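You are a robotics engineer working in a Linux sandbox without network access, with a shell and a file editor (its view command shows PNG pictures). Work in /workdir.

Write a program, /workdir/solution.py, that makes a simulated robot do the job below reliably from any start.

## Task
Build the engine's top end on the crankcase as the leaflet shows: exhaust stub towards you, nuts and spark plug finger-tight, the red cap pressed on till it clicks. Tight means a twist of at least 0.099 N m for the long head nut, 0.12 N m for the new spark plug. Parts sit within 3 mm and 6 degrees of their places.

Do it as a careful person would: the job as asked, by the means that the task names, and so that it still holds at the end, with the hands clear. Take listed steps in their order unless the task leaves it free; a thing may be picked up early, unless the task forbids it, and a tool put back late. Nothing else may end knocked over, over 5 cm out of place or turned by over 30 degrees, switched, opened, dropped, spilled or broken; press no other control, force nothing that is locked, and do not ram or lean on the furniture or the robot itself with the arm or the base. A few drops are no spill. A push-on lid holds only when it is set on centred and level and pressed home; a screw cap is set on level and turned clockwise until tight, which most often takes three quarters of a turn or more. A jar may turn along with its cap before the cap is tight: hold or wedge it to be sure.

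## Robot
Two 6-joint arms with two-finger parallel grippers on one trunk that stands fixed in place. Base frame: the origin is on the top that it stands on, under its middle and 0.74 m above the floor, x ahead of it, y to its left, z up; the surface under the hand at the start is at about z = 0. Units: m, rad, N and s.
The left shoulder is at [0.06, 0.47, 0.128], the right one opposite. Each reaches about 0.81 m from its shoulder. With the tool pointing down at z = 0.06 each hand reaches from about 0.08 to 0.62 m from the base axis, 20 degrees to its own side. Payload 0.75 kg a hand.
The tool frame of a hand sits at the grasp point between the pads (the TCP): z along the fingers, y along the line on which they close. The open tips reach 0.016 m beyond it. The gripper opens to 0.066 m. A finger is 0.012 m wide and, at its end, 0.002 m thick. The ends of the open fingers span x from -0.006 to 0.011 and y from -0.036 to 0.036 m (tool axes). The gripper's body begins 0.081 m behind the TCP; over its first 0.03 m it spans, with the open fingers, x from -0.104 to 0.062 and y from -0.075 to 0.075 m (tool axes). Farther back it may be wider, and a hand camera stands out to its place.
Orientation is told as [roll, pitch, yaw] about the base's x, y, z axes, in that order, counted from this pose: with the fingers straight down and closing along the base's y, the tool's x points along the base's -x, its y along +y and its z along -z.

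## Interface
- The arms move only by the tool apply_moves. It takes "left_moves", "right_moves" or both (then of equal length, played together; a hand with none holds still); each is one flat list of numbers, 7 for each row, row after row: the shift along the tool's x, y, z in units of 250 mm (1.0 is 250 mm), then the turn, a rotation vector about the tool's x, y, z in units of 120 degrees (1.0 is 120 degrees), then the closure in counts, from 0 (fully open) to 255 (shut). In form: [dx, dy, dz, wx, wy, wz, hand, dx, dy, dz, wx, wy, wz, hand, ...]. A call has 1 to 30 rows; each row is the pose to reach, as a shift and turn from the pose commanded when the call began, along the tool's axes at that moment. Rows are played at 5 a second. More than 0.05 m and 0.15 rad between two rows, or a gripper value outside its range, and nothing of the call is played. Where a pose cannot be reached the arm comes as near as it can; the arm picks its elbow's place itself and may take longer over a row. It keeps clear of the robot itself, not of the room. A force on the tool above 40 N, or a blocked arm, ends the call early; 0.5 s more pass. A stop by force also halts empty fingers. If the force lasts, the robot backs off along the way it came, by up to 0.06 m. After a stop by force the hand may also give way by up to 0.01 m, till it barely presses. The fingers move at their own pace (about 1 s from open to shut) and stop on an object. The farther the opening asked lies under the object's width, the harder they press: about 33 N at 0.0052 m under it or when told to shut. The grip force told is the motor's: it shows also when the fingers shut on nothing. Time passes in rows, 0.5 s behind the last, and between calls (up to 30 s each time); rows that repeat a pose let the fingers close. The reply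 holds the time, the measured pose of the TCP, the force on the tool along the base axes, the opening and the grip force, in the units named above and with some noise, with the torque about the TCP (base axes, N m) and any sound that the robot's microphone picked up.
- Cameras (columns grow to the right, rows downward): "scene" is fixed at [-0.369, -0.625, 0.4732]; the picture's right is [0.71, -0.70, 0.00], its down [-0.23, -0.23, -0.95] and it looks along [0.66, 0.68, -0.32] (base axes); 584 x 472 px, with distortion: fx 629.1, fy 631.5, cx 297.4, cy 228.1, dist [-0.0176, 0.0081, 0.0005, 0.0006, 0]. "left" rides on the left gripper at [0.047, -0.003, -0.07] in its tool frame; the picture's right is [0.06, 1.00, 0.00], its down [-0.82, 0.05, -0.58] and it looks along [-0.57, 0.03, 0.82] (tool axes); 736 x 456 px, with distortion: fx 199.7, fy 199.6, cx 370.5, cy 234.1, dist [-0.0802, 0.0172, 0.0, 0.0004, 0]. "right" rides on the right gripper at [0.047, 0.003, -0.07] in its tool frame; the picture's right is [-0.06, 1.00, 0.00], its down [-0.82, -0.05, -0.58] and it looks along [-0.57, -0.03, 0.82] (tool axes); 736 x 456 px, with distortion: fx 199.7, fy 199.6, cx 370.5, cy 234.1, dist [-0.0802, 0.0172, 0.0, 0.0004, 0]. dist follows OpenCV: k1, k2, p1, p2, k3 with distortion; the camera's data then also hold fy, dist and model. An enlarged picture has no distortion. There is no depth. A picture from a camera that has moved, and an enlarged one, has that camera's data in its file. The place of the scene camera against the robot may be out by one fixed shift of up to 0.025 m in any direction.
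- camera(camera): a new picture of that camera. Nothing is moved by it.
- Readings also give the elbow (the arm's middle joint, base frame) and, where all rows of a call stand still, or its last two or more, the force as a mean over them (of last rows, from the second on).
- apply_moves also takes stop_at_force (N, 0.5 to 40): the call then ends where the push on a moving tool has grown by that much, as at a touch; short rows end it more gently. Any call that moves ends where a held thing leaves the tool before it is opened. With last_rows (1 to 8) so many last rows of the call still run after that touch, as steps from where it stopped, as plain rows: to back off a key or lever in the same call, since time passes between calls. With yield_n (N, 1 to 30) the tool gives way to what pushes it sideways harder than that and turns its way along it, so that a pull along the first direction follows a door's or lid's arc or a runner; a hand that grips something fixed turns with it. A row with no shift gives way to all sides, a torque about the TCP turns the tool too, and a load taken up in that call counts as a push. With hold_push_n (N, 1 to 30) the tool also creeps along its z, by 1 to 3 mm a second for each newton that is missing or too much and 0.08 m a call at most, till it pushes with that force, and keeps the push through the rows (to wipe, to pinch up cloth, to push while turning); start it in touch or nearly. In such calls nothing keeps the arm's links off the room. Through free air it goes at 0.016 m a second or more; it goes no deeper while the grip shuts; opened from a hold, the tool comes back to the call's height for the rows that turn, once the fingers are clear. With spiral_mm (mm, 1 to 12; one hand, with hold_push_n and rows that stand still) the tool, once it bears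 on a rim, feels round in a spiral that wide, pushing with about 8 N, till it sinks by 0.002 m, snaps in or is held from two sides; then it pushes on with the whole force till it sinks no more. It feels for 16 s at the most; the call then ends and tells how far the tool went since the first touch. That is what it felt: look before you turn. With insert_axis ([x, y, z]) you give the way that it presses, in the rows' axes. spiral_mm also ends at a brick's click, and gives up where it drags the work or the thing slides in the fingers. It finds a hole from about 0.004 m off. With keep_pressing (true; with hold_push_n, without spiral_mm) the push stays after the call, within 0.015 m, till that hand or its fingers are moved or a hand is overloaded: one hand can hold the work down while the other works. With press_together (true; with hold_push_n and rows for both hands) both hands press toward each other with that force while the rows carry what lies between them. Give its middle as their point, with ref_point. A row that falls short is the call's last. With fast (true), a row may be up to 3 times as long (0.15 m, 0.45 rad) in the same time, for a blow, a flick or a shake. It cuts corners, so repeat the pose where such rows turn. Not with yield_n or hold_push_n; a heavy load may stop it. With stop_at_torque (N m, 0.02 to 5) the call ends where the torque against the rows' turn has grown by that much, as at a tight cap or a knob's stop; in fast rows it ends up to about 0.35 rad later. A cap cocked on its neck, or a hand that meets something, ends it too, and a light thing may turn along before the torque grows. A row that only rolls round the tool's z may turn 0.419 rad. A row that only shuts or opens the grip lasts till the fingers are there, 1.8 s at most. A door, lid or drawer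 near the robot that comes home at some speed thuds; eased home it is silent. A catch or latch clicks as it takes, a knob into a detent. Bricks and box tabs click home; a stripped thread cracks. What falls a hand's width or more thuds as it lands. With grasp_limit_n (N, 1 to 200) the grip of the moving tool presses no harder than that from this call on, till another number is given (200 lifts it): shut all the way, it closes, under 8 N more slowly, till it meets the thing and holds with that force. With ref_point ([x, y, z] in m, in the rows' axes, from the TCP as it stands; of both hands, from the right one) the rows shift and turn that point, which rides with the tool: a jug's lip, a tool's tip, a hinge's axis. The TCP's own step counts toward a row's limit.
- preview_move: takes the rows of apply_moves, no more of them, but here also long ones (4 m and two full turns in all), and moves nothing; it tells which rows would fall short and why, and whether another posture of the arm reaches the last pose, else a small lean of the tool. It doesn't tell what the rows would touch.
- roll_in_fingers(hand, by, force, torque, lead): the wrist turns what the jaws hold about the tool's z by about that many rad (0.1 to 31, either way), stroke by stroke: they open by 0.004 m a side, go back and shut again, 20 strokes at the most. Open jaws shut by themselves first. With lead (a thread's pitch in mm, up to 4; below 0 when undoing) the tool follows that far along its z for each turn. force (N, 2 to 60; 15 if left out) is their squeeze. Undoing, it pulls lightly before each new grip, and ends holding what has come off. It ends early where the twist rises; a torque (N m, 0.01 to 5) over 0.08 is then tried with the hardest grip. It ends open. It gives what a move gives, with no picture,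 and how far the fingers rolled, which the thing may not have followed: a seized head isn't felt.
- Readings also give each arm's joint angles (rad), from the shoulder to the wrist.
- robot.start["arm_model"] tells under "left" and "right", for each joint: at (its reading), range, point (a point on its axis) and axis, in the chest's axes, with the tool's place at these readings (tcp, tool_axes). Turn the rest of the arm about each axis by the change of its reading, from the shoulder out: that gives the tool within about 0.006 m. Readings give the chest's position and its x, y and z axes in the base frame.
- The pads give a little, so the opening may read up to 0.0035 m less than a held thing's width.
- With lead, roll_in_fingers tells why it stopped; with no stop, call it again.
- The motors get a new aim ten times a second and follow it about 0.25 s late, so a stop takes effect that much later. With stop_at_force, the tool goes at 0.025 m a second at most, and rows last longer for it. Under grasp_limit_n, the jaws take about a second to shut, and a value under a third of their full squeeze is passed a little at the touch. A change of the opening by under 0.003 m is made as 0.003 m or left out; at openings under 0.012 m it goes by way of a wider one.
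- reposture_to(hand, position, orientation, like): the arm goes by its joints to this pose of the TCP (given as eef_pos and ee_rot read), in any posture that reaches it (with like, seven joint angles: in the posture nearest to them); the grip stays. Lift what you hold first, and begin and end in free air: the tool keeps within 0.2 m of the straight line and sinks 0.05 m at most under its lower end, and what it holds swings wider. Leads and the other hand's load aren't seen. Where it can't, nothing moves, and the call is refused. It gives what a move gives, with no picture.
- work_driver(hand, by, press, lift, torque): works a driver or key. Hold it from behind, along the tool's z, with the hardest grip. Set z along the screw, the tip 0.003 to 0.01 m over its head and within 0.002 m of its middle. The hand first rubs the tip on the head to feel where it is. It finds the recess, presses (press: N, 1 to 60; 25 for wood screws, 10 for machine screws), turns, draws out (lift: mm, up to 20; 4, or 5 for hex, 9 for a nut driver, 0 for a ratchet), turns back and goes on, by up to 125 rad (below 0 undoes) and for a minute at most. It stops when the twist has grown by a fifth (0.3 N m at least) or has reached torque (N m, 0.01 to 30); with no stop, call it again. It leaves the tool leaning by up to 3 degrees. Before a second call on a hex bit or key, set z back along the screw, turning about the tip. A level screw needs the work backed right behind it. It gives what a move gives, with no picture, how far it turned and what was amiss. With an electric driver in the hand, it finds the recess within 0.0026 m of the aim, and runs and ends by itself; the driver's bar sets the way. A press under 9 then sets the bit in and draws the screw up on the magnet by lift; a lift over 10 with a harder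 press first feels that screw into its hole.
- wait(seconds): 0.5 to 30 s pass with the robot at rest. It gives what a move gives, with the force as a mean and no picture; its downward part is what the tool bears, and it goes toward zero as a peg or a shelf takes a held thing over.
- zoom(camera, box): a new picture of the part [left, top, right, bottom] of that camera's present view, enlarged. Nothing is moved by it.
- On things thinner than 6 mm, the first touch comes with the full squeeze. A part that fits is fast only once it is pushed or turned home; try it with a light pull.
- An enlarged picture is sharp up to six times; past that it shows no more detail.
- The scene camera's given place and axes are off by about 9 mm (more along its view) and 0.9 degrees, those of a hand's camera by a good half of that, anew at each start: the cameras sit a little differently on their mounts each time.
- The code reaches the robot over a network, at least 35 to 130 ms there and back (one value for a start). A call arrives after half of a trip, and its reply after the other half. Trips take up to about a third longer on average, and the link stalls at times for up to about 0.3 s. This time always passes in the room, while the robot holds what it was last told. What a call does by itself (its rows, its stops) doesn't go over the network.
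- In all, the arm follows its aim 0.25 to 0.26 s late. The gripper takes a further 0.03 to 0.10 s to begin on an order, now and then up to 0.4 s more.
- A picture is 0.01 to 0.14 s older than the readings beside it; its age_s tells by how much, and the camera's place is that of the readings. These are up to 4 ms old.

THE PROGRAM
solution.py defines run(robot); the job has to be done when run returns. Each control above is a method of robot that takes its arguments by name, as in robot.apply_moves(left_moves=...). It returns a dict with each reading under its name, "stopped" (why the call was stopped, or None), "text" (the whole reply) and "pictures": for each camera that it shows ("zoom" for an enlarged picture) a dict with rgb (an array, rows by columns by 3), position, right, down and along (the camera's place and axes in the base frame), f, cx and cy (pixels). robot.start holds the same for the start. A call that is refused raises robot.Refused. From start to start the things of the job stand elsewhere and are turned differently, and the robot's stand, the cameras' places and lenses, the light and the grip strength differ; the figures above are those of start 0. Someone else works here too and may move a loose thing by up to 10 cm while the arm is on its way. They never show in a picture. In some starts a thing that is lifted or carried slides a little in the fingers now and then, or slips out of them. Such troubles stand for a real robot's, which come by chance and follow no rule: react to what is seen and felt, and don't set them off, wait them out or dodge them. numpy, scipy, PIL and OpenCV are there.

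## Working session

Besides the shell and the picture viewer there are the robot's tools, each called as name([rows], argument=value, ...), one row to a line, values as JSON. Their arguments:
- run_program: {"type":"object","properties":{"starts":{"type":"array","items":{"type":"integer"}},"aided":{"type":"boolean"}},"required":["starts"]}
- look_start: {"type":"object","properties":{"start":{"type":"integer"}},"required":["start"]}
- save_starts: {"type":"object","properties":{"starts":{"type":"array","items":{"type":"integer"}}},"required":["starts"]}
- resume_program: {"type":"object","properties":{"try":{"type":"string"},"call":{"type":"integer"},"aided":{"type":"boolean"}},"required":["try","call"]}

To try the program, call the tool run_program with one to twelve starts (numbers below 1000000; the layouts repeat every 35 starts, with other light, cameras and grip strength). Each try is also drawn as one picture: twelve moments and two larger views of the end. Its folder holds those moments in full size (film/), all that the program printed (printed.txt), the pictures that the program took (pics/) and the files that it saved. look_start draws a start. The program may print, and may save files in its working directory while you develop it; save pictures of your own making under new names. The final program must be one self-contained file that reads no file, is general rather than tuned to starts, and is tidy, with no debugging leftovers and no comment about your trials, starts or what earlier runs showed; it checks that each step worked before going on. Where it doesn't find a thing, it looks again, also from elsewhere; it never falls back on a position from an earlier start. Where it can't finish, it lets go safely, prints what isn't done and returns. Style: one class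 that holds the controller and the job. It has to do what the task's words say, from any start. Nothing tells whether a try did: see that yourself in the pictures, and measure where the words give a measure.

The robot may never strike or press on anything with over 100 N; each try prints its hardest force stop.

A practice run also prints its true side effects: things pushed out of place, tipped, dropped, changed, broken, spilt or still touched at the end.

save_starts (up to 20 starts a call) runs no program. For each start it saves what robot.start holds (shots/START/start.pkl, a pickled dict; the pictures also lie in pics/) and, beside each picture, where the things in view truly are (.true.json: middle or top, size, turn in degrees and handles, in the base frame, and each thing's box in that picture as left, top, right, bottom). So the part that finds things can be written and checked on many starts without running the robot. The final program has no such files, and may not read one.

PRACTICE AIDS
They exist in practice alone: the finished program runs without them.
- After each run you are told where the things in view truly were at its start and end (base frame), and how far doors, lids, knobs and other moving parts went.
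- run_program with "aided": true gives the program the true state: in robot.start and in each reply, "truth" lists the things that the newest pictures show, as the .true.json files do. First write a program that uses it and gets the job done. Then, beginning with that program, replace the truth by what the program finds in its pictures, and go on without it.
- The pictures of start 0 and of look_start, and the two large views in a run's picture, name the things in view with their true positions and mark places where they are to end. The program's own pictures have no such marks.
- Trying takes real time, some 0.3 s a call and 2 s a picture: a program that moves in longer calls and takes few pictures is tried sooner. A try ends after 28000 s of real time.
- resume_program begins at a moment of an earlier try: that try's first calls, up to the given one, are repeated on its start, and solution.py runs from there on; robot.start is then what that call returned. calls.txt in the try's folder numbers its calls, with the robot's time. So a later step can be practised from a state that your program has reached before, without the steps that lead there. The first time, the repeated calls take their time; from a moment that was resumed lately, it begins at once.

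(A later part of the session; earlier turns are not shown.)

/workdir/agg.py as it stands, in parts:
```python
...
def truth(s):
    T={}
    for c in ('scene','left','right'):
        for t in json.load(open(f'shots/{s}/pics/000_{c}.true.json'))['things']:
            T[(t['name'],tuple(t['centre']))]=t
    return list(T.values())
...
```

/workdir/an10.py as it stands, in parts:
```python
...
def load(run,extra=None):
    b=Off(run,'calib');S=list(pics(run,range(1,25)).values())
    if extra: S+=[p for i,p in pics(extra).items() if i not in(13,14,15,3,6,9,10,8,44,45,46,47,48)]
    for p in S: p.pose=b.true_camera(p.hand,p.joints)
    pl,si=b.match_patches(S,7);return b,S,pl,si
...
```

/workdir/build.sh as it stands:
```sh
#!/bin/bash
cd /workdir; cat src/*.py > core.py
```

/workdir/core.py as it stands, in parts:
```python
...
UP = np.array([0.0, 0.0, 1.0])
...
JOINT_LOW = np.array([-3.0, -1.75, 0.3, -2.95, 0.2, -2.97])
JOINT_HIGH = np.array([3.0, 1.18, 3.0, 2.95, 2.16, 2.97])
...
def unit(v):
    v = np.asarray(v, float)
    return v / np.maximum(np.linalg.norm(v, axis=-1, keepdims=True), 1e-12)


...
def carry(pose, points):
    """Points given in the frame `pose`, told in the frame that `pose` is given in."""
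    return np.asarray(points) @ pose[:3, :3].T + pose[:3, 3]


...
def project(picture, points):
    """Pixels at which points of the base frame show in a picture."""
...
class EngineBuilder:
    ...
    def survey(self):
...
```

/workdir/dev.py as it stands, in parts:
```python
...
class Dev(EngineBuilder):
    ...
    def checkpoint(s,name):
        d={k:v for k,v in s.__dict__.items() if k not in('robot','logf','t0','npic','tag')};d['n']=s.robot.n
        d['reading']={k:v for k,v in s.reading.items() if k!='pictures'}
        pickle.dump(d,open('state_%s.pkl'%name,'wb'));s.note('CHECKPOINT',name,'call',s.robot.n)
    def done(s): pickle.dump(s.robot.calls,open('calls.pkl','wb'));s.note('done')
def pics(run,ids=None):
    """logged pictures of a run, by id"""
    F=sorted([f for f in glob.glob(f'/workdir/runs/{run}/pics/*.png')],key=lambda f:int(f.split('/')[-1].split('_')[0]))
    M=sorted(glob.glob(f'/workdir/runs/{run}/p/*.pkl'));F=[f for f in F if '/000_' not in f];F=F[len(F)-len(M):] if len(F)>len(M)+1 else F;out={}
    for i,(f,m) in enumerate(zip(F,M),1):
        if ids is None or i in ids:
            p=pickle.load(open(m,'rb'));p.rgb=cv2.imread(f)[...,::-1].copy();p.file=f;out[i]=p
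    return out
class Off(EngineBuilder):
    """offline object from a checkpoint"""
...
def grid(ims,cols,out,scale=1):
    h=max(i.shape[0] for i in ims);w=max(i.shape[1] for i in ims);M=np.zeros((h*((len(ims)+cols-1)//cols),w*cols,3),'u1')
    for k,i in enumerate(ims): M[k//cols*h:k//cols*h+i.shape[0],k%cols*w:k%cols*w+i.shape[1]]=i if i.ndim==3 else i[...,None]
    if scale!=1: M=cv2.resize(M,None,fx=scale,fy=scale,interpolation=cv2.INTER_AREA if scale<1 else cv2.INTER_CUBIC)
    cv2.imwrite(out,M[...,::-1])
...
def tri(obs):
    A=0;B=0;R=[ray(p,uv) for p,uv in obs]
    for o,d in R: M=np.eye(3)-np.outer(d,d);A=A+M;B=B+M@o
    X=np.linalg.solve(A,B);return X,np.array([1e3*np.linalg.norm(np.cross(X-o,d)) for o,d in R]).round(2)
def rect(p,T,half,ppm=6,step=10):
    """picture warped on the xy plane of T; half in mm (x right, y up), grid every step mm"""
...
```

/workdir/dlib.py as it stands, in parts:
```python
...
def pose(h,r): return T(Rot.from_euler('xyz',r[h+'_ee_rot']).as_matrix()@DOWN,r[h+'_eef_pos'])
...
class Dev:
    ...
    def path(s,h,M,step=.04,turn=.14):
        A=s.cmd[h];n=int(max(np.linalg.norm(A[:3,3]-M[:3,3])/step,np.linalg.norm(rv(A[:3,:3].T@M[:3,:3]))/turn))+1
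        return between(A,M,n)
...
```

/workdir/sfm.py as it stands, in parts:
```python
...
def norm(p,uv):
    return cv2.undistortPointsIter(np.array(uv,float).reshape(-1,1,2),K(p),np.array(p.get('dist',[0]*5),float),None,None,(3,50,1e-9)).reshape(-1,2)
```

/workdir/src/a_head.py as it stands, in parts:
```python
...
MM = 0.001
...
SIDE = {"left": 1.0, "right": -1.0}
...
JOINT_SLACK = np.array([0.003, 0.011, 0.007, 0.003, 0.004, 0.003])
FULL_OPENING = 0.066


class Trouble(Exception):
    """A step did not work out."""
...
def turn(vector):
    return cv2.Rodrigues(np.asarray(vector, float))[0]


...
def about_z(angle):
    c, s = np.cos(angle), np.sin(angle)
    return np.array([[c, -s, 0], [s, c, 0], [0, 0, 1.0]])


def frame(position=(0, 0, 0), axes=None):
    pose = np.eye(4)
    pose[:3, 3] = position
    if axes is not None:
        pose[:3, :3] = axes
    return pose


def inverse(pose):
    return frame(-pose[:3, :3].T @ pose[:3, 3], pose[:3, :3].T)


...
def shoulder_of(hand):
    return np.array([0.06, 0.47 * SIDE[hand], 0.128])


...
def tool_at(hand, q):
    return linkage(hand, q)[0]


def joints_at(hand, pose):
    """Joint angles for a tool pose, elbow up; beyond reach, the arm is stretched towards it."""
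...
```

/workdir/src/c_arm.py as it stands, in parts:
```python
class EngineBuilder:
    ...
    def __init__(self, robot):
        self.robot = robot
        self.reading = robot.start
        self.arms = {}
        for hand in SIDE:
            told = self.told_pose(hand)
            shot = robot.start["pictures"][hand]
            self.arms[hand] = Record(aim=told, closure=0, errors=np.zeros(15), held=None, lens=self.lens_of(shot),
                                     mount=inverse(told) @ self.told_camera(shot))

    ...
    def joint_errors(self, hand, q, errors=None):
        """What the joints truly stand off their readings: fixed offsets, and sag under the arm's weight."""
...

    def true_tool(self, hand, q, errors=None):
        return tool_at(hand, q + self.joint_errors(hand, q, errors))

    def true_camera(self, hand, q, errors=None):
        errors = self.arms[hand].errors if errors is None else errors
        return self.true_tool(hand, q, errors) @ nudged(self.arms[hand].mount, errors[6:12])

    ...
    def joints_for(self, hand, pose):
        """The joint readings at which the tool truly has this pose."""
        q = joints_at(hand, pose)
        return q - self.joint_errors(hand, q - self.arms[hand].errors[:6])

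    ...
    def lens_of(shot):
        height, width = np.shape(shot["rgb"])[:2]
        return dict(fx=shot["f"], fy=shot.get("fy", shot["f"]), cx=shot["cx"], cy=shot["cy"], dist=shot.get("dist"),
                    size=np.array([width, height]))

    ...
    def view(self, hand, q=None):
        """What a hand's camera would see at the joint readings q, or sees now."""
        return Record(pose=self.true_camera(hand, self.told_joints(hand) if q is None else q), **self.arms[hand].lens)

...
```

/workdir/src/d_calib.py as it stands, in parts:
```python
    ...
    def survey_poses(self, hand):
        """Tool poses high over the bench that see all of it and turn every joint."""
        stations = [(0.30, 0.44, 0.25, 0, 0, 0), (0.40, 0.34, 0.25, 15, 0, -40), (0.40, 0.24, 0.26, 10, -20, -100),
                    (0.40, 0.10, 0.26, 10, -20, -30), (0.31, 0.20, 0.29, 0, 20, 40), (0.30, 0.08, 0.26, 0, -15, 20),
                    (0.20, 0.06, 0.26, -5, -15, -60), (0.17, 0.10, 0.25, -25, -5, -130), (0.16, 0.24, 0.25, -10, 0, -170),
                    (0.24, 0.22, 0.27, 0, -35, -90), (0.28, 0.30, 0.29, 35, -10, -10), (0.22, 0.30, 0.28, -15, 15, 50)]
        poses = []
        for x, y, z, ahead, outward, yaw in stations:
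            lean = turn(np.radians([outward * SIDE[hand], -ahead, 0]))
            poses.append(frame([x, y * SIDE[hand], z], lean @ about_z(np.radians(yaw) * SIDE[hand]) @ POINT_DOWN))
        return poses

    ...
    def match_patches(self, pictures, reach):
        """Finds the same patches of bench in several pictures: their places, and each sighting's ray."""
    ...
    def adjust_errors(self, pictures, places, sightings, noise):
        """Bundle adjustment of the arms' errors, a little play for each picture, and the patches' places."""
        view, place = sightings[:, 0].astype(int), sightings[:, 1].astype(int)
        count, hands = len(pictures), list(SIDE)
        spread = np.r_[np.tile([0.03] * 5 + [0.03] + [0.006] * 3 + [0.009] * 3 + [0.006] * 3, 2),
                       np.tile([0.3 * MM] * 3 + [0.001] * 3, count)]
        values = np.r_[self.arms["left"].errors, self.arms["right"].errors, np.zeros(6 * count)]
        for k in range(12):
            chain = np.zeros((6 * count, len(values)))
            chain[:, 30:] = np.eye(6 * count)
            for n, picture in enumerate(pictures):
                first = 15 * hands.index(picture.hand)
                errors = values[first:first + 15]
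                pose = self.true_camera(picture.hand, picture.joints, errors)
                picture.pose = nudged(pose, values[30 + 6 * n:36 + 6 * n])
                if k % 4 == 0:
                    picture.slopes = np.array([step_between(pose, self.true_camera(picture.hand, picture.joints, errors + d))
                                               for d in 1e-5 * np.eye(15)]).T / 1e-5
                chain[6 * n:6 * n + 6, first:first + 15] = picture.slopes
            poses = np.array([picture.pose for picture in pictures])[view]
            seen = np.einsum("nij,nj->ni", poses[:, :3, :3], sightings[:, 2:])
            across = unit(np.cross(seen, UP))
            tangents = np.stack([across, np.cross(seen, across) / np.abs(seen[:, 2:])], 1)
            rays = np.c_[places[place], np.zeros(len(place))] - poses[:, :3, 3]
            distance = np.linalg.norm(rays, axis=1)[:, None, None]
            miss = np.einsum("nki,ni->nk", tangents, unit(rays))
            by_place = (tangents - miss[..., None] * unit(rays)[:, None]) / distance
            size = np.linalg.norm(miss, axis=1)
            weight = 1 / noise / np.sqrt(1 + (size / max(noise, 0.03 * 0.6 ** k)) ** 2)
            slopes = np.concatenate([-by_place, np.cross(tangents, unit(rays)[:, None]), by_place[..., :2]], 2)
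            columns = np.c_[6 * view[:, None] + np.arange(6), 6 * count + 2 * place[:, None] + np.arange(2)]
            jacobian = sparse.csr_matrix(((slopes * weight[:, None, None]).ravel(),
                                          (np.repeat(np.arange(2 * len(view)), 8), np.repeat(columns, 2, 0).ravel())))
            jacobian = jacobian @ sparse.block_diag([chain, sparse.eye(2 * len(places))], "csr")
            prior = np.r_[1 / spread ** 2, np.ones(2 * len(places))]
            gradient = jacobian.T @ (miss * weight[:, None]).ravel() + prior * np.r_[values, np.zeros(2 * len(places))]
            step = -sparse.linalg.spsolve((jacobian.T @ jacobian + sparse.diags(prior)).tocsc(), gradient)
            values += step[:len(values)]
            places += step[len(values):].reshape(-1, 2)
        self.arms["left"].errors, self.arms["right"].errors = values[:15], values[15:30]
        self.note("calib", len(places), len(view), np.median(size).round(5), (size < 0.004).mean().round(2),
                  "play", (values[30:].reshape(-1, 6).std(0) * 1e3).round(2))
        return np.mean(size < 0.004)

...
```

View /workdir/v/a.png

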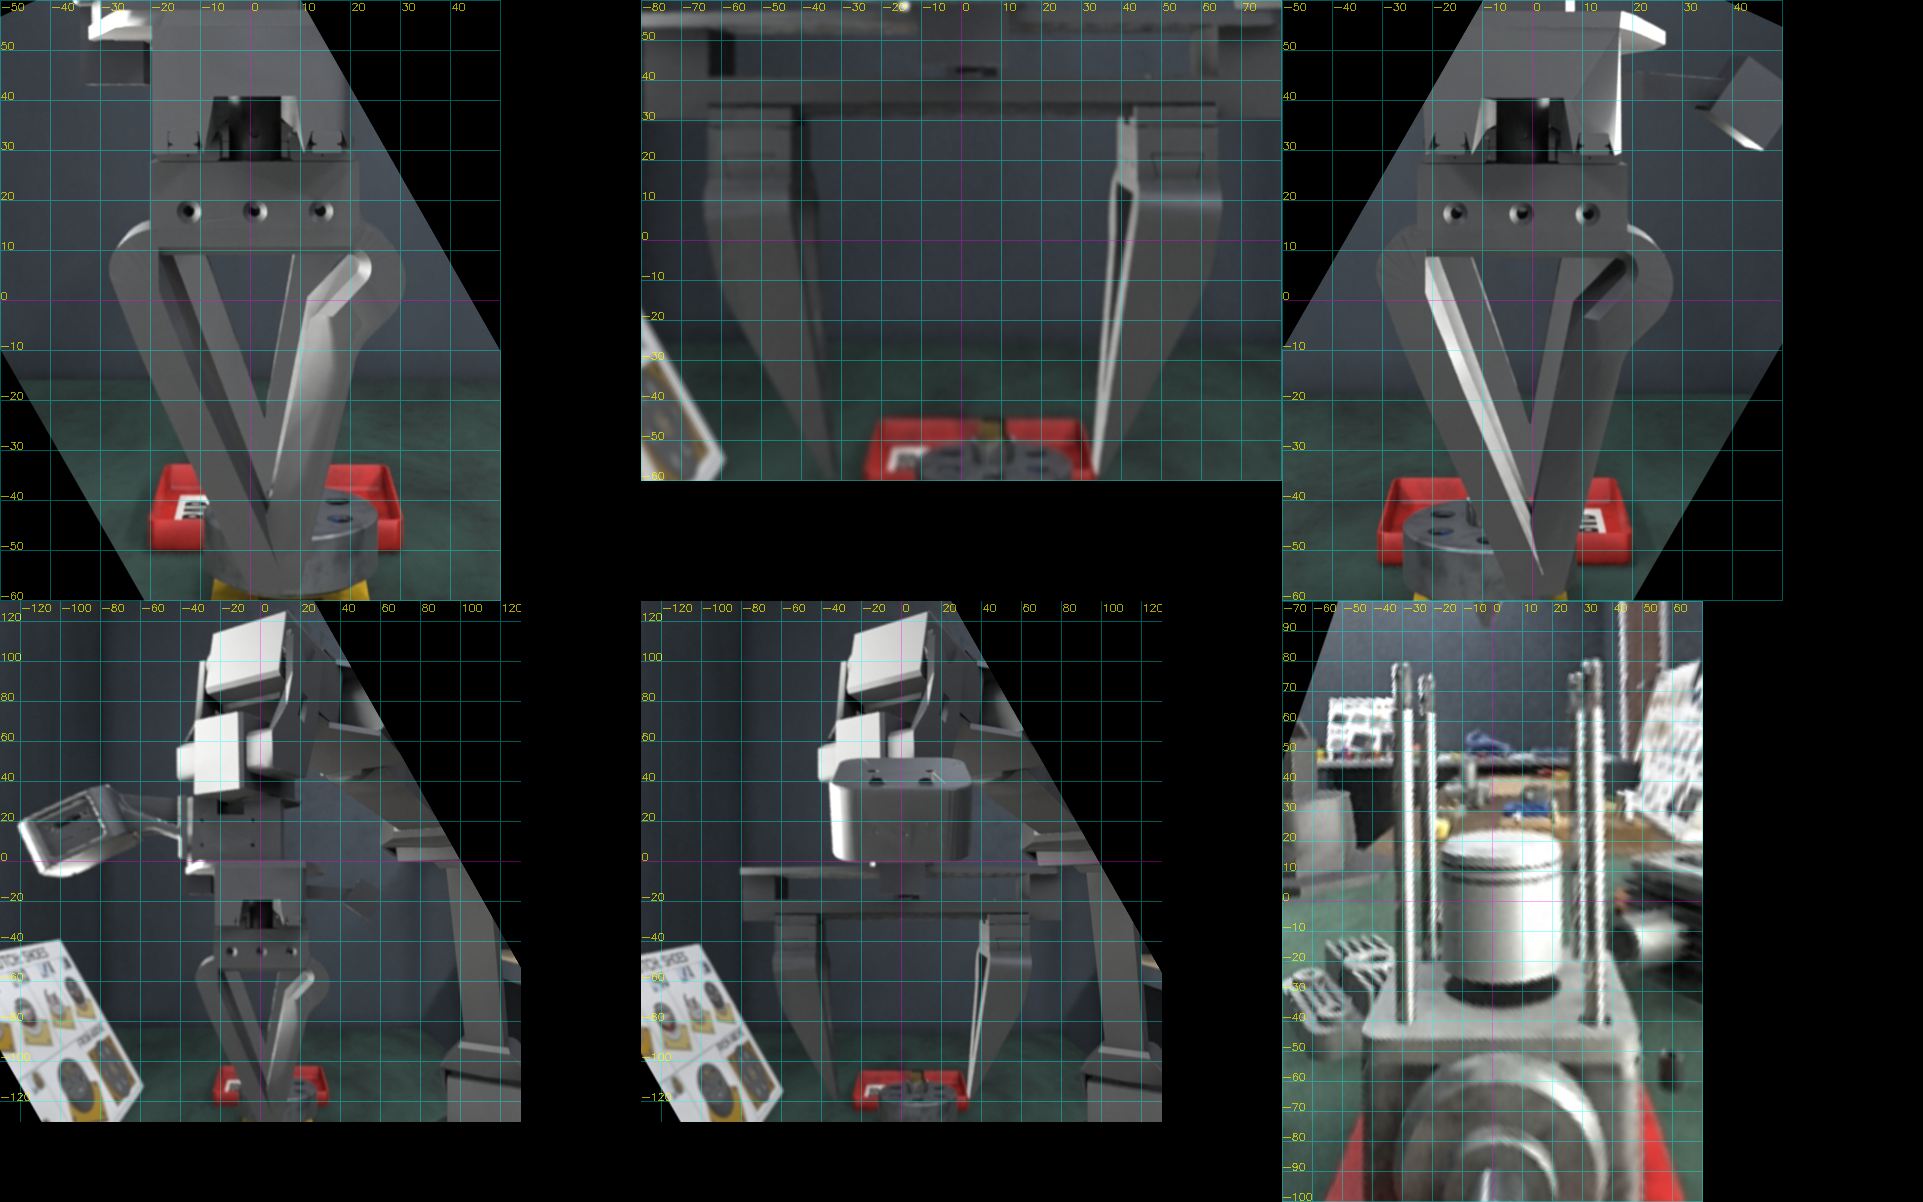

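```bash
cd /workdir
python3 - <<'E'
s=open('src/c_arm.py').read()
s=s.replace('errors=np.zeros(15)','errors=np.zeros(len(ERROR_SPREAD))')
s=s.replace('''    def true_tool(self, hand, q, errors=None):
        return tool_at(hand, q + self.joint_errors(hand, q, errors))
''','''    def footing(self, hand, errors=None):
        """How the arm's base is shifted and tilted."""
        errors = self.arms[hand].errors if errors is None else errors
        return frame(shoulder_of(hand) + errors[15:18], turn([*errors[18:20], 0])) @ frame(-shoulder_of(hand))

    def true_tool(self, hand, q, errors=None):
        return self.footing(hand, errors) @ tool_at(hand, q + self.joint_errors(hand, q, errors))
''')
s=s.replace("        q = joints_at(hand, pose)\n        return q - self","        q = joints_at(hand, inverse(self.footing(hand)) @ pose)\n        return q - self")
open('src/c_arm.py','w').write(s)
s=open('src/a_head.py').read()
s=s.replace('FULL_OPENING = 0.066\n','''FULL_OPENING = 0.066
# How far an arm may differ from its drawing: joint offsets, camera mount, sag, shift and tilt of its base.
ERROR_SPREAD = np.array([0.03] * 6 + [0.006] * 3 + [0.009] * 3 + [0.004] * 3 + [0.002] * 3 + [0.006] * 2)
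''')
open('src/a_head.py','w').write(s)
s=open('src/d_calib.py').read()
s=s.replace('''        count, hands = len(pictures), list(SIDE)
        spread = np.r_[np.tile([0.03] * 5 + [0.03] + [0.006] * 3 + [0.009] * 3 + [0.006] * 3, 2),
                       np.tile([0.3 * MM] * 3 + [0.001] * 3, count)]
''','''        count, hands, each = len(pictures), list(SIDE), len(ERROR_SPREAD)
        spread = np.r_[ERROR_SPREAD, ERROR_SPREAD, np.tile([0.25 * MM] * 3 + [0.001] * 3, count)]
''')
s=s.replace('chain[:, 30:]','chain[:, 2 * each:]').replace('first = 15 * hands','first = each * hands').replace('first + 15','first + each').replace('np.eye(15)','np.eye(each)')
s=s.replace('values[30 + 6 * n:36 + 6 * n]','values[2 * each + 6 * n:][:6]').replace('values[:15], values[15:30]','values[:each], values[each:2 * each]').replace('values[30:]','values[2 * each:]')
s=s.replace('np.repeat(columns, 2, 0).ravel())))','np.repeat(columns, 2, 0).ravel())),\n                                         shape=(2 * len(view), 6 * count + 2 * len(places)))')
open('src/d_calib.py','w').write(s)
E
./build.sh; cat > an11.py <<'E'
from dev import *
b=Off('006_start0','calib')
for h in SIDE: b.arms[h].errors=np.r_[b.arms[h].errors,np.zeros(5)];b.arms[h].lens=b.lens_of(pickle.load(open('/workdir/shots/0/start.pkl','rb'))['pictures'][h])
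S=list(pics('006_start0',range(1,25)).values());P=pics('007_start0')
S+=[p for i,p in P.items() if i not in(13,14,15,3,6,9,10,8,44,45,46,47,48)]
for p in S: p.pose=b.true_camera(p.hand,p.joints)
for r,n in((8,.002),(4,.0014)): b.adjust_errors(S,*b.match_patches(S,r),n)
for i,p in P.items():
    if not any(p is s for s in S):
        t=[s for s in S if np.allclose(s.joints,p.joints,atol=1e-4)];p.pose=t[0].pose if t else b.true_camera(p.hand,p.joints)
pickle.dump({i:p.pose for i,p in P.items()},open('v/poses7.pkl','wb'));pickle.dump(b.__dict__,open('runs/006_start0/state_calib2.pkl','wb'))
for n,o in dict(nr={4:(215,55),7:(477,140),6:(546,154),8:(494,91)},nl={4:(488,35),7:(467,343),8:(489,121)},fr={3:(208,432),4:(276,342),6:(162,175),7:(252,149),8:(525,259)},fl={3:(518,411),4:(469,333),7:(288,349),8:(513,252)},
  cb1={3:(474,98),6:(471,317)},cb2={3:(290,353),6:(261,112)},piston={3:(366,230),6:(368,262),8:(388,234)},boss={38:(371,209),39:(372,209)},b1={38:(232,150),39:(233,148)},b2={38:(494,266),39:(497,226)},b3={38:(328,351),39:(330,287)},
 wash={21:(365,158),22:(367,175)},pin={21:(367,162),22:(367,186)},sock={23:(371,122),24:(368,166)}).items(): print(n,*tri([(P[i],uv) for i,uv in o.items()]))
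r=np.radians;XZ=np.c_[[1,0,0],[0,0,1],[0,-1,0]]
grid([rect(P[8],frame([.29,-.0585,.12],XZ),(50,60),5),rect(P[10],frame([.29,-.03,.09],XZ),(40,40),7),rect(P[9],frame([.262,-.0585,.16],XZ),(20,20),14,2),
 rect(P[18],frame([.165,-.117,.0105],about_z(r(60))),(40,20),8,5),rect(P[28],frame([.51,-.288,.01],about_z(r(0))),(35,20),9,5),rect(P[22],frame([.302,-.2056,.022]),(12,12),15,2)],3,'v/a.png')
E
python3 an11.py
```

```text
calib 566 3883 0.00105 0.88 play [0.11 0.11 0.12 0.69 0.64 0.65]
calib 576 3925 0.00095 0.89 play [0.13 0.13 0.15 0.8  0.7  0.7 ]
nr [ 0.2619 -0.058   0.1729] [0.61 0.38 0.68 0.49]
nl [ 0.2621 -0.0014  0.1731] [0.31 0.79 0.68]
fr [ 0.3178 -0.0582  0.1727] [0.52 1.05 0.37 1.19 0.71]
fl [ 0.3183 -0.002   0.1724] [0.78 0.61 0.27 0.66]
cb1 [ 0.2615 -0.0008  0.0638] [0.26 0.26]
cb2 [ 0.318  -0.0581  0.0647] [0.16 0.16]
piston [ 0.2897 -0.0301  0.1143] [0.62 0.64 0.13]
boss [0.2162 0.1132 0.0289] [0.35 0.35]
b1 [0.2056 0.0755 0.0182] [0.2 0.2]
b2 [0.2273 0.1515 0.0186] [0.03 0.03]
b3 [0.2542 0.1027 0.0182] [0.03 0.03]
wash [ 0.3014 -0.2055  0.0214] [0.19 0.19]
pin [ 0.3018 -0.2053  0.0231] [0.09 0.09]
sock [ 0.4066 -0.1835  0.0253] [0.16 0.16]
```

View /workdir/v/a.png

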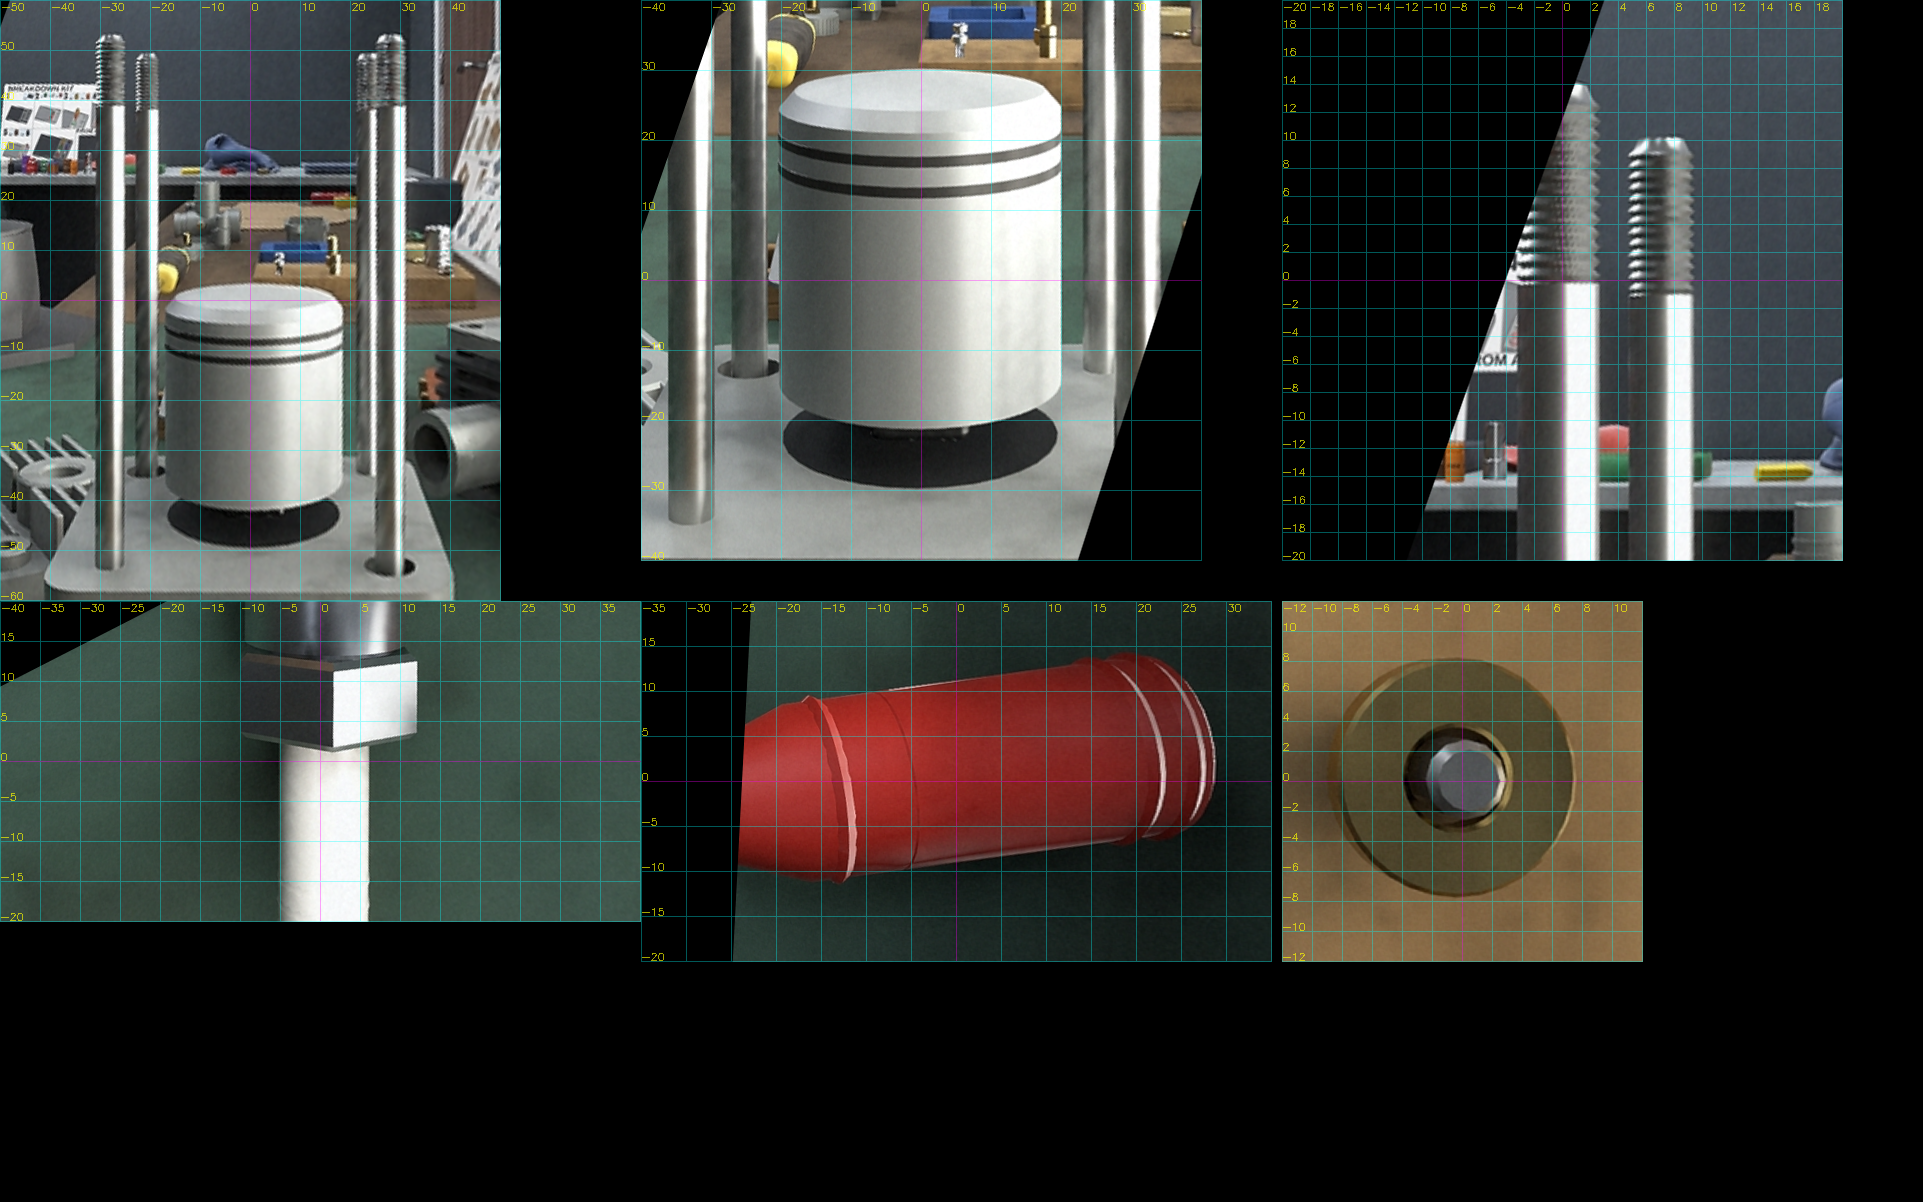

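```bash
cd /workdir
cat > src/b_shapes.py <<'E'
# ---- the things of the job as convex solids and visible edges, drawn in millimetres ----

BEARINGS = np.radians(np.arange(0, 360, 15))
FACE_NORMALS = np.r_[np.c_[np.cos(BEARINGS), np.sin(BEARINGS), 0 * BEARINGS], [UP, -UP]]


def polygon(corners, spacing=2.5):
    corners = np.asarray(corners, float)
    return np.concatenate([np.linspace(a, b, max(1, round(np.linalg.norm(b - a) / spacing)), endpoint=False)
                           for a, b in zip(corners, np.roll(corners, -1, 0))])


def circle(radius, x=0, y=0):
    angles = np.linspace(0, 2 * np.pi, max(24, int(2.5 * radius)), endpoint=False)
    return np.c_[x + radius * np.cos(angles), y + radius * np.sin(angles)]


def hexagon(across_flats):
    return polygon(circle(across_flats / np.sqrt(3))[::4], 1.5)


def oblong(half_x, half_y, corner=0.0, x=0, y=0):
    arcs = [np.array([np.cos(a), np.sin(a)]) * corner + [sx * (half_x - corner), sy * (half_y - corner)]
            for k, (sx, sy) in enumerate([(1, 1), (-1, 1), (-1, -1), (1, -1)])
            for a in (k + np.linspace(0, 1, 7 if corner else 1)) * np.pi / 2]
    return polygon(arcs) + [x, y]


def prism(outline, bottom, top):
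    return np.concatenate([np.c_[outline, np.full(len(outline), z)] for z in (bottom, top)])


def rim(outline, z):
    """Edge points round an outline; each row is a place, a direction and a radius of rounding."""
    ahead = np.roll(outline, -1, 0)
    flat = np.zeros((len(outline), 1))
    return np.c_[(outline + ahead) / 2, flat + z, unit(ahead - outline), flat, flat]


def line(start, end, radius=0.0, spacing=2.0):
    start, end = np.array(start, float), np.array(end, float)
    count = max(2, round(np.linalg.norm(end - start) / spacing))
    places = start + (np.arange(count)[:, None] + 0.5) / count * (end - start)
    return np.c_[places, np.tile([*unit(end - start), radius], (count, 1))]


def flanks(radius, bottom, top, x=0, y=0, spacing=1.0):
    """The two silhouette lines of an upright cylinder."""
    return np.concatenate([line([x, y, bottom], [x, y, top], r, spacing) for r in (radius, -radius)])


def hexagon_edges(across_flats, bottom, top):
    return np.concatenate([rim(hexagon(across_flats), bottom), rim(hexagon(across_flats), top)]
                          + [line([*c, bottom], [*c, top], spacing=1.5) for c in circle(across_flats / np.sqrt(3))[::4]])


def shape(solids, edges=(), normals=FACE_NORMALS):
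    solids = [solid * MM for solid in solids]
    points = np.concatenate(solids)
    middle = (points.min(0) + points.max(0)) / 2
    return Record(solids=solids, normals=normals, offsets=np.array([(solid @ normals.T).max(0) for solid in solids]),
                  edges=np.concatenate([np.zeros((0, 7)), *edges]) * [MM, MM, MM, 1, 1, 1, MM],
                  middle=middle, radius=np.linalg.norm(points - middle, axis=1).max(), height=points[:, 2].max())


STUDS = [(-28, 28), (28, -28), (28, 28), (-28, -28)]
DOWEL_STUDS = STUDS[:2]
PEGS = [(-28.5, y) for y in (-66, -22, 22, 66)]
DECK, PISTON_TOP, STUD_TOP = 65.0, 117.0, 173.5


def gasket_shape():
    bands = [prism(oblong(38, 8.5, 8, 0, y), 0, 2) for y in (-29.5, 29.5)]
    bands += [prism(oblong(8.5, 38, 8, x, 0), 0, 2) for x in (-29.5, 29.5)]
    bands += [prism(oblong(7, 7, 0, 0.8 * x, 0.8 * y), 0, 2) for x, y in STUDS]
    return shape(bands, [rim(oblong(38, 38, 10), 2), rim(circle(21), 2)] + [rim(circle(5.2, *at), 2) for at in STUDS])


SHAPES = {
    "crankcase": shape(
        [prism(oblong(55, 77), 0, 8), prism(oblong(40.5, 40.5, 8), 8, DECK), prism(oblong(28, 48), 8, 58),
         prism(oblong(14, 58), 8, 46), prism(oblong(7, 73), 8, 40), prism(circle(20), 74, PISTON_TOP - 2.5)]
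        + [prism(circle(3, *at), DECK, STUD_TOP - 1.2) for at in STUDS]
        + [prism(circle(5.5, x, y), 8, 12) for x in (-45, 45) for y in (-67, 67)],
        [rim(oblong(55, 77), 8)[::2], rim(oblong(40.5, 40.5, 8), DECK), rim(circle(20), PISTON_TOP - 2.5),
         rim(circle(17.5), PISTON_TOP)]
        + [rim(circle(5.1, *at), DECK) for at in DOWEL_STUDS]
        + [flanks(3, DECK + 10, STUD_TOP - 15, *at, spacing=4) for at in STUDS]
        + [flanks(2.85, STUD_TOP - 14, STUD_TOP - 2, *at) for at in STUDS]
        + [rim(circle(r, *at), z) for at in STUDS for r, z in ((1.8, STUD_TOP), (2.9, STUD_TOP - 1.2))]),
    "board": shape(
        [prism(oblong(102, 86), 0, 9), prism(circle(13, 76.5, 44), 9, 26)]
        + [prism(circle(6, *at), 9, 19) for at in PEGS] + [prism(circle(2.6, *at), 19, 24) for at in PEGS]
        + [prism(circle(2.6, x, y), 9, 19) for x in (-81, 21) for _, y in PEGS],
        [rim(oblong(102, 86), 9)[::3], rim(circle(13, 76.5, 44), 26), rim(circle(7.5, 76.5, 44), 25)]),
    "holder": shape([prism(oblong(41, 18), 0, 15)]),
    "base gasket": gasket_shape(),
    "head gasket": gasket_shape(),
    "barrel": shape(
        [prism(oblong(38, 38, 10), 0, 70), prism(oblong(41, 41, 10), 10, 60), prism(oblong(16, 12, 0, -55, 0), 20, 46)],
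        [rim(oblong(38, 38, 10), 70), rim(circle(24), 70), rim(circle(20.5), 67)]
        + [rim(circle(5.1 if at in DOWEL_STUDS else 3.6, *at), 70) for at in STUDS]
        + [line([-44, 0, 33], [-64, 0, 33], r) for r in (12, -12)]),
    "head": shape(
        [prism(oblong(42, 42, 12), 0, 12), prism(oblong(42, 15), 12, 30), prism(oblong(16, 41), 12, 17)]
        + [prism(circle(8, *at), 12, 18.5) for at in STUDS],
        [rim(oblong(42, 42, 12), 12), rim(circle(15.5), 30), rim(circle(8.3), 30)]
        + [rim(circle(r, *at), 18.5) for at in STUDS for r in (3.6, 8)]
        + [line([17 * s, y + d, 30], [42 * s, y + d, 30], spacing=4) for s in (-1, 1)
           for y in range(-14, 15, 7) for d in (-1.1, 1.1)]),
    "dowel": shape([prism(circle(5), 0.8, 13.2)],
                   [rim(circle(5), 0.8), rim(circle(5), 13.2), rim(circle(3.4), 14), rim(circle(3.4), 0), flanks(5, 1, 13)]),
    "washer": shape([prism(circle(8), 0, 3)], [rim(circle(8), 0), rim(circle(8), 3), rim(circle(3.5), 3)]),
    "nut": shape([prism(hexagon(13), 0, 24)], [hexagon_edges(13, 0, 24), rim(circle(3.2), 0), rim(circle(3.2), 24)]),
    "plug": shape(
        [prism(circle(7), 0, 14), prism(circle(9.5), 14, 21), prism(hexagon(21), 21, 32), prism(circle(5.5), 32, 62),
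         prism(circle(2.3), 62, 69)],
        [flanks(7, 2, 13), flanks(9.5, 14, 21), rim(circle(9.5), 14), hexagon_edges(21, 21.5, 31.5), flanks(5.5, 33, 62),
         rim(circle(5.5), 62), flanks(2.3, 62, 69), rim(circle(2.3), 69)]),
    "cap": shape([prism(circle(10), 0, 40), prism(circle(7), 40, 50)],
                 [flanks(10, 0, 40, spacing=1.5), rim(circle(10), 0), rim(circle(7), 50), rim(circle(10), 40)]),
}


def finger_section(back):
    """The least and the greatest x, and the y beyond the pad, of a finger so many millimetres behind its tip."""
    wedge = min(back, 60)
    return -0.5 - 0.49 * wedge, 7.5 + 0.38 * wedge, 0.1 * wedge, 2 + 0.46 * wedge


def finger_shape():
    corners = np.array([(x, y, 16 - back) for back in (0, 60, 90)
                        for x in finger_section(back)[:2] for y in finger_section(back)[2:]])
    normals = unit([(-1, 0, 0.49), (1, 0, 0.38), (0, -1, -0.1), (0, 1, 0.46), (0, 0, 1), (0, 0, -1), (1, 0, 0), (0, 1, 0)])
    return shape([corners], normals=normals)


def hand_balls():
    """Balls (x, y, z, radius) that cover one finger, and the rest of the hand."""
    finger = []
    for back in (0, 4, 9, 15, 22, 30, 39, 49, 60, 72, 84):
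        x0, x1, y0, y1 = finger_section(back)
        finger += [(x, y, 16 - back, 0.04 * back)
                   for x, y in polygon([(x0, y0), (x1, y0), (x1, y1), (x0, y1)], 4 + back / 8)]
    body = [(x, y, -86, 17) for x in (-10, 10) for y in range(-70, 71, 14)]
    body += [(x, y, z, 26) for x in (-100, -75) for y in (-12, 12) for z in (-116, -122)]
    body += [(48, 0, -82, 16), (32, 0, -88, 14), (-45, 0, -120, 22)] + [(0, 0, z, 48) for z in range(-130, -221, -30)]
    return np.array(finger) * MM, np.array(body) * MM


FINGER = finger_shape()
FINGER_BALLS, BODY_BALLS = hand_balls()


def thing(kind, pose, form=None):
    return Record(kind=kind, pose=pose, shape=form or SHAPES[kind])


def middle_of(item):
    return carry(item.pose, item.shape.middle)


def distance_to(item, points):
    """About how far the points lie outside a thing; never more than in truth."""
    heights = carry(inverse(item.pose), points) @ item.shape.normals.T
    return np.min([(heights - offsets).max(-1) for offsets in item.shape.offsets], 0)


def hidden_by(item, eye, points, growth=-0.3 * MM):
    """Which points the thing hides from the eye."""
    local = inverse(item.pose)
    room = item.shape.offsets + growth - carry(local, eye) @ item.shape.normals.T
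    rates = ((points - eye) @ local[:3, :3].T @ item.shape.normals.T)[:, None]
    times = room / np.where(np.abs(rates) < 1e-9, 1e-9, rates)
    entry, leave = np.where(rates <= -1e-9, times, 0).max(-1), np.where(rates > -1e-9, times, 1).min(-1)
    return (entry < leave).any(-1)


def fingers_of(tool, opening):
    mirror = np.diag([1.0, -1.0, 1.0, 1.0])
    return [thing("finger", tool @ side @ frame([0, opening / 2, 0]), FINGER) for side in (np.eye(4), mirror)]


E
./build.sh; cat > an12.py <<'E'
from dev import *
b=Off('006_start0','calib2')
for h in SIDE: b.arms[h].errors*=0
x,y=np.meshgrid(np.arange(.64,-.03,-.005),np.arange(.6,-.5,-.005),indexing='ij');G=np.stack([x,y,0*x],-1).reshape(-1,3)
S=[]
for h in SIDE:
  for T in b.survey_poses(h):
    q=joints_at(h,T);v=b.view(h,q);uv=project(v,G);r=unit(G-v.pose[:3,3]);ok=(uv>0).all(1)&(uv<v.size).all(1)&(r@v.pose[:3,2]>.3)
    for f in fingers_of(T,.066): ok&=~hidden_by(f,v.pose[:3,3],G,.003)
    S.append(ok*-r[:,2])
    low=(carry(T,BODY_BALLS[:,:3])[:,2]-BODY_BALLS[:,3]).min()
    if h=='left': print(q.round(2),((q>JOINT_HIGH)|(q<JOINT_LOW)).any(),np.linalg.norm(tool_at(h,q)[:3,3]-T[:3,3]).round(3),low.round(3),carry(T,BODY_BALLS[:,:3])[:,0].max().round(2))
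S=np.sort(S,0)
for k in(1,2):
    A=np.degrees(np.arccos(S[-k])).reshape(x.shape)[::12,::12];print(A.round().astype(int))
print(x[::12,0],y[0,::12])
E
python3 - <<'E'
s=open('/workdir/src/d_calib.py').read()
a=s.index('        stations = [');e=s.index('        poses = []')
s=s[:a]+'''        stations = [(0.30, 0.46, 0.25, 0, 10, 0), (0.41, 0.46, 0.26, 20, 10, -20), (0.42, 0.38, 0.27, 30, 5, -140),
                    (0.42, 0.26, 0.27, 25, -20, -130), (0.40, 0.10, 0.26, 10, -20, -30), (0.31, 0.20, 0.29, 0, 20, 40),
                    (0.30, 0.06, 0.26, 0, -15, 20), (0.20, 0.06, 0.26, -5, -15, -60), (0.17, 0.10, 0.25, -25, -5, -130),
                    (0.16, 0.24, 0.25, -10, 0, -170), (0.24, 0.20, 0.27, 0, -40, -120), (0.32, 0.28, 0.29, 45, -10, -10),
                    (0.22, 0.30, 0.28, -15, 15, 50), (0.14, 0.22, 0.27, -30, 10, 0), (0.30, 0.36, 0.27, 25, 35, -60)]
'''+s[e:]
open('/workdir/src/d_calib.py','w').write(s)
E
./build.sh; python3 an12.py
```

```text
[-0.18 -0.38  1.89  0.17  1.66 -0.17] False 0.0 0.306 0.4
[-0.15 -0.24  1.78  0.23  1.29  0.17] False 0.0 0.301 0.46
[-0.39 -0.26  1.8   0.3   1.15  2.  ] False 0.0 0.297 0.42
[-0.48 -0.16  1.71 -0.12  1.04  1.82] False 0.0 0.289 0.44
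[-0.78  0.25  1.18 -0.13  1.34 -0.25] False 0.0 0.305 0.47
[-0.93  0.24  1.09  0.24  2.09 -1.54] False 0.0 0.333 0.39
[-0.98  0.26  1.14 -0.14  1.52 -1.34] False 0.0 0.308 0.4
[-1.16  0.11  1.35 -0.18  1.48 -0.11] False 0.0 0.31 0.27
[-1.07  0.15  1.37 -0.43  1.75  1.15] False 0.0 0.288 0.26
[-1.04 -0.31  1.83 -0.15  1.71  1.91] False 0.0 0.307 0.22
[-0.67 -0.43  2.01 -0.59  1.16  1.56] False 0.0 0.29 0.31
[-0.93 -0.53  2.07  0.58  1.02 -0.91] False 0.0 0.296 0.31
[-0.81 -0.17  1.63 -0.01  2.05 -1.68] False 0.0 0.318 0.32
[-1.01 -0.08  1.62 -0.38  2.02 -1.1 ] False 0.0 0.291 0.29
[-0.94 -0.28  1.91  0.72  1.75  0.15] False 0.0 0.27 0.32
[[40 37 34 33 33 35 36 39 42 46 46 46 42 39 36 36 33 33 34]
 [36 31 27 25 26 26 29 33 37 39 41 39 37 33 29 26 26 25 27]
 [32 26 20 17 18 17 21 28 29 32 36 32 29 28 22 17 18 17 20]
 [30 22 14  8 10  8 15 21 20 24 30 24 20 21 16  8 10  8 14]
 [25 17 11 13  8  5 14 12 11 18 25 17 11 12 14  5  7 13 11]
 [29 22 17  8 14 14 18 12 11 14 17 14 11 12 18 14 15  8 17]
 [26 17  8  7  6 15 12  6  4  4 11  4  4  6 12 15  6  7  8]
 [26 17  8  7  4  9  2 11  5  6 12  6  5 11  2  9  4  7  9]
 [30 23 17 17 14 12  7  6  4 11 19 10  3  6  7 12 14 17 17]
 [48 43 37 31 24 16  8  7 23 17 24 17 23 23  8 16 25 31 37]
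 [49 45 40 34 27 21 16 15 20 25 30 25 20 15 16 21 27 34 40]
 [50 46 42 37 32 27 24 24 26 31 36 31 26 24 24 27 32 37 42]]
[[46 45 44 44 45 47 39 42 49 49 46 49 49 42 39 47 45 44 44]
 [41 39 37 38 45 29 34 37 38 43 41 43 38 37 34 29 45 38 37]
 [36 32 30 30 33 23 29 30 34 37 36 37 35 30 29 23 33 30 30]
 [30 24 21 22 10 18 26 24 28 31 30 30 28 24 26 18 11 22 21]
 [29 21 12 25  8 17 24 21 20 23 25 23 20 21 24 17  8 25 12]
 [31 24 25 16 15 20 19 23 17 15 17 15 17 23 19 20 18 16 25]
 [34 29 21 12 16 24 15 16 11 19 11 19 11 15 15 24 16 12 21]
 [46 29 21 11 16  9  2 11  7 12 12 12  7 11  2  9 16 11 21]
 [46 41 24 28 20 14  8 16 13 16 19 16 13 16  8 14 20 28 24]
 [50 44 40 34 25 20 18 24 27 27 24 27 27 24 18 20 25 33 40]
 [49 45 40 35 31 27 30 32 32 26 30 26 32 32 30 28 31 36 40]
 [51 48 44 40 37 35 37 39 40 40 36 40 39 39 37 35 37 40 44]]
[ 0.64  0.58  0.52  0.46  0.4   0.34  0.28  0.22  0.16  0.1   0.04 -0.02] [ 0.6   0.54  0.48  0.42  0.36  0.3   0.24  0.18  0.12  0.06 -0.   -0.06 -0.12 -0.18 -0.24 -0.3  -0.36 -0.42 -0.48]
```

```bash
cd /workdir; cat > solution.py <<'E'
import sys; sys.path.insert(0,'/workdir')
from dev import *
def run(robot):
    b=Dev(robot)
    P=b.survey(); b.checkpoint('survey'); b.done()
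E
```

```text
(no output)
```

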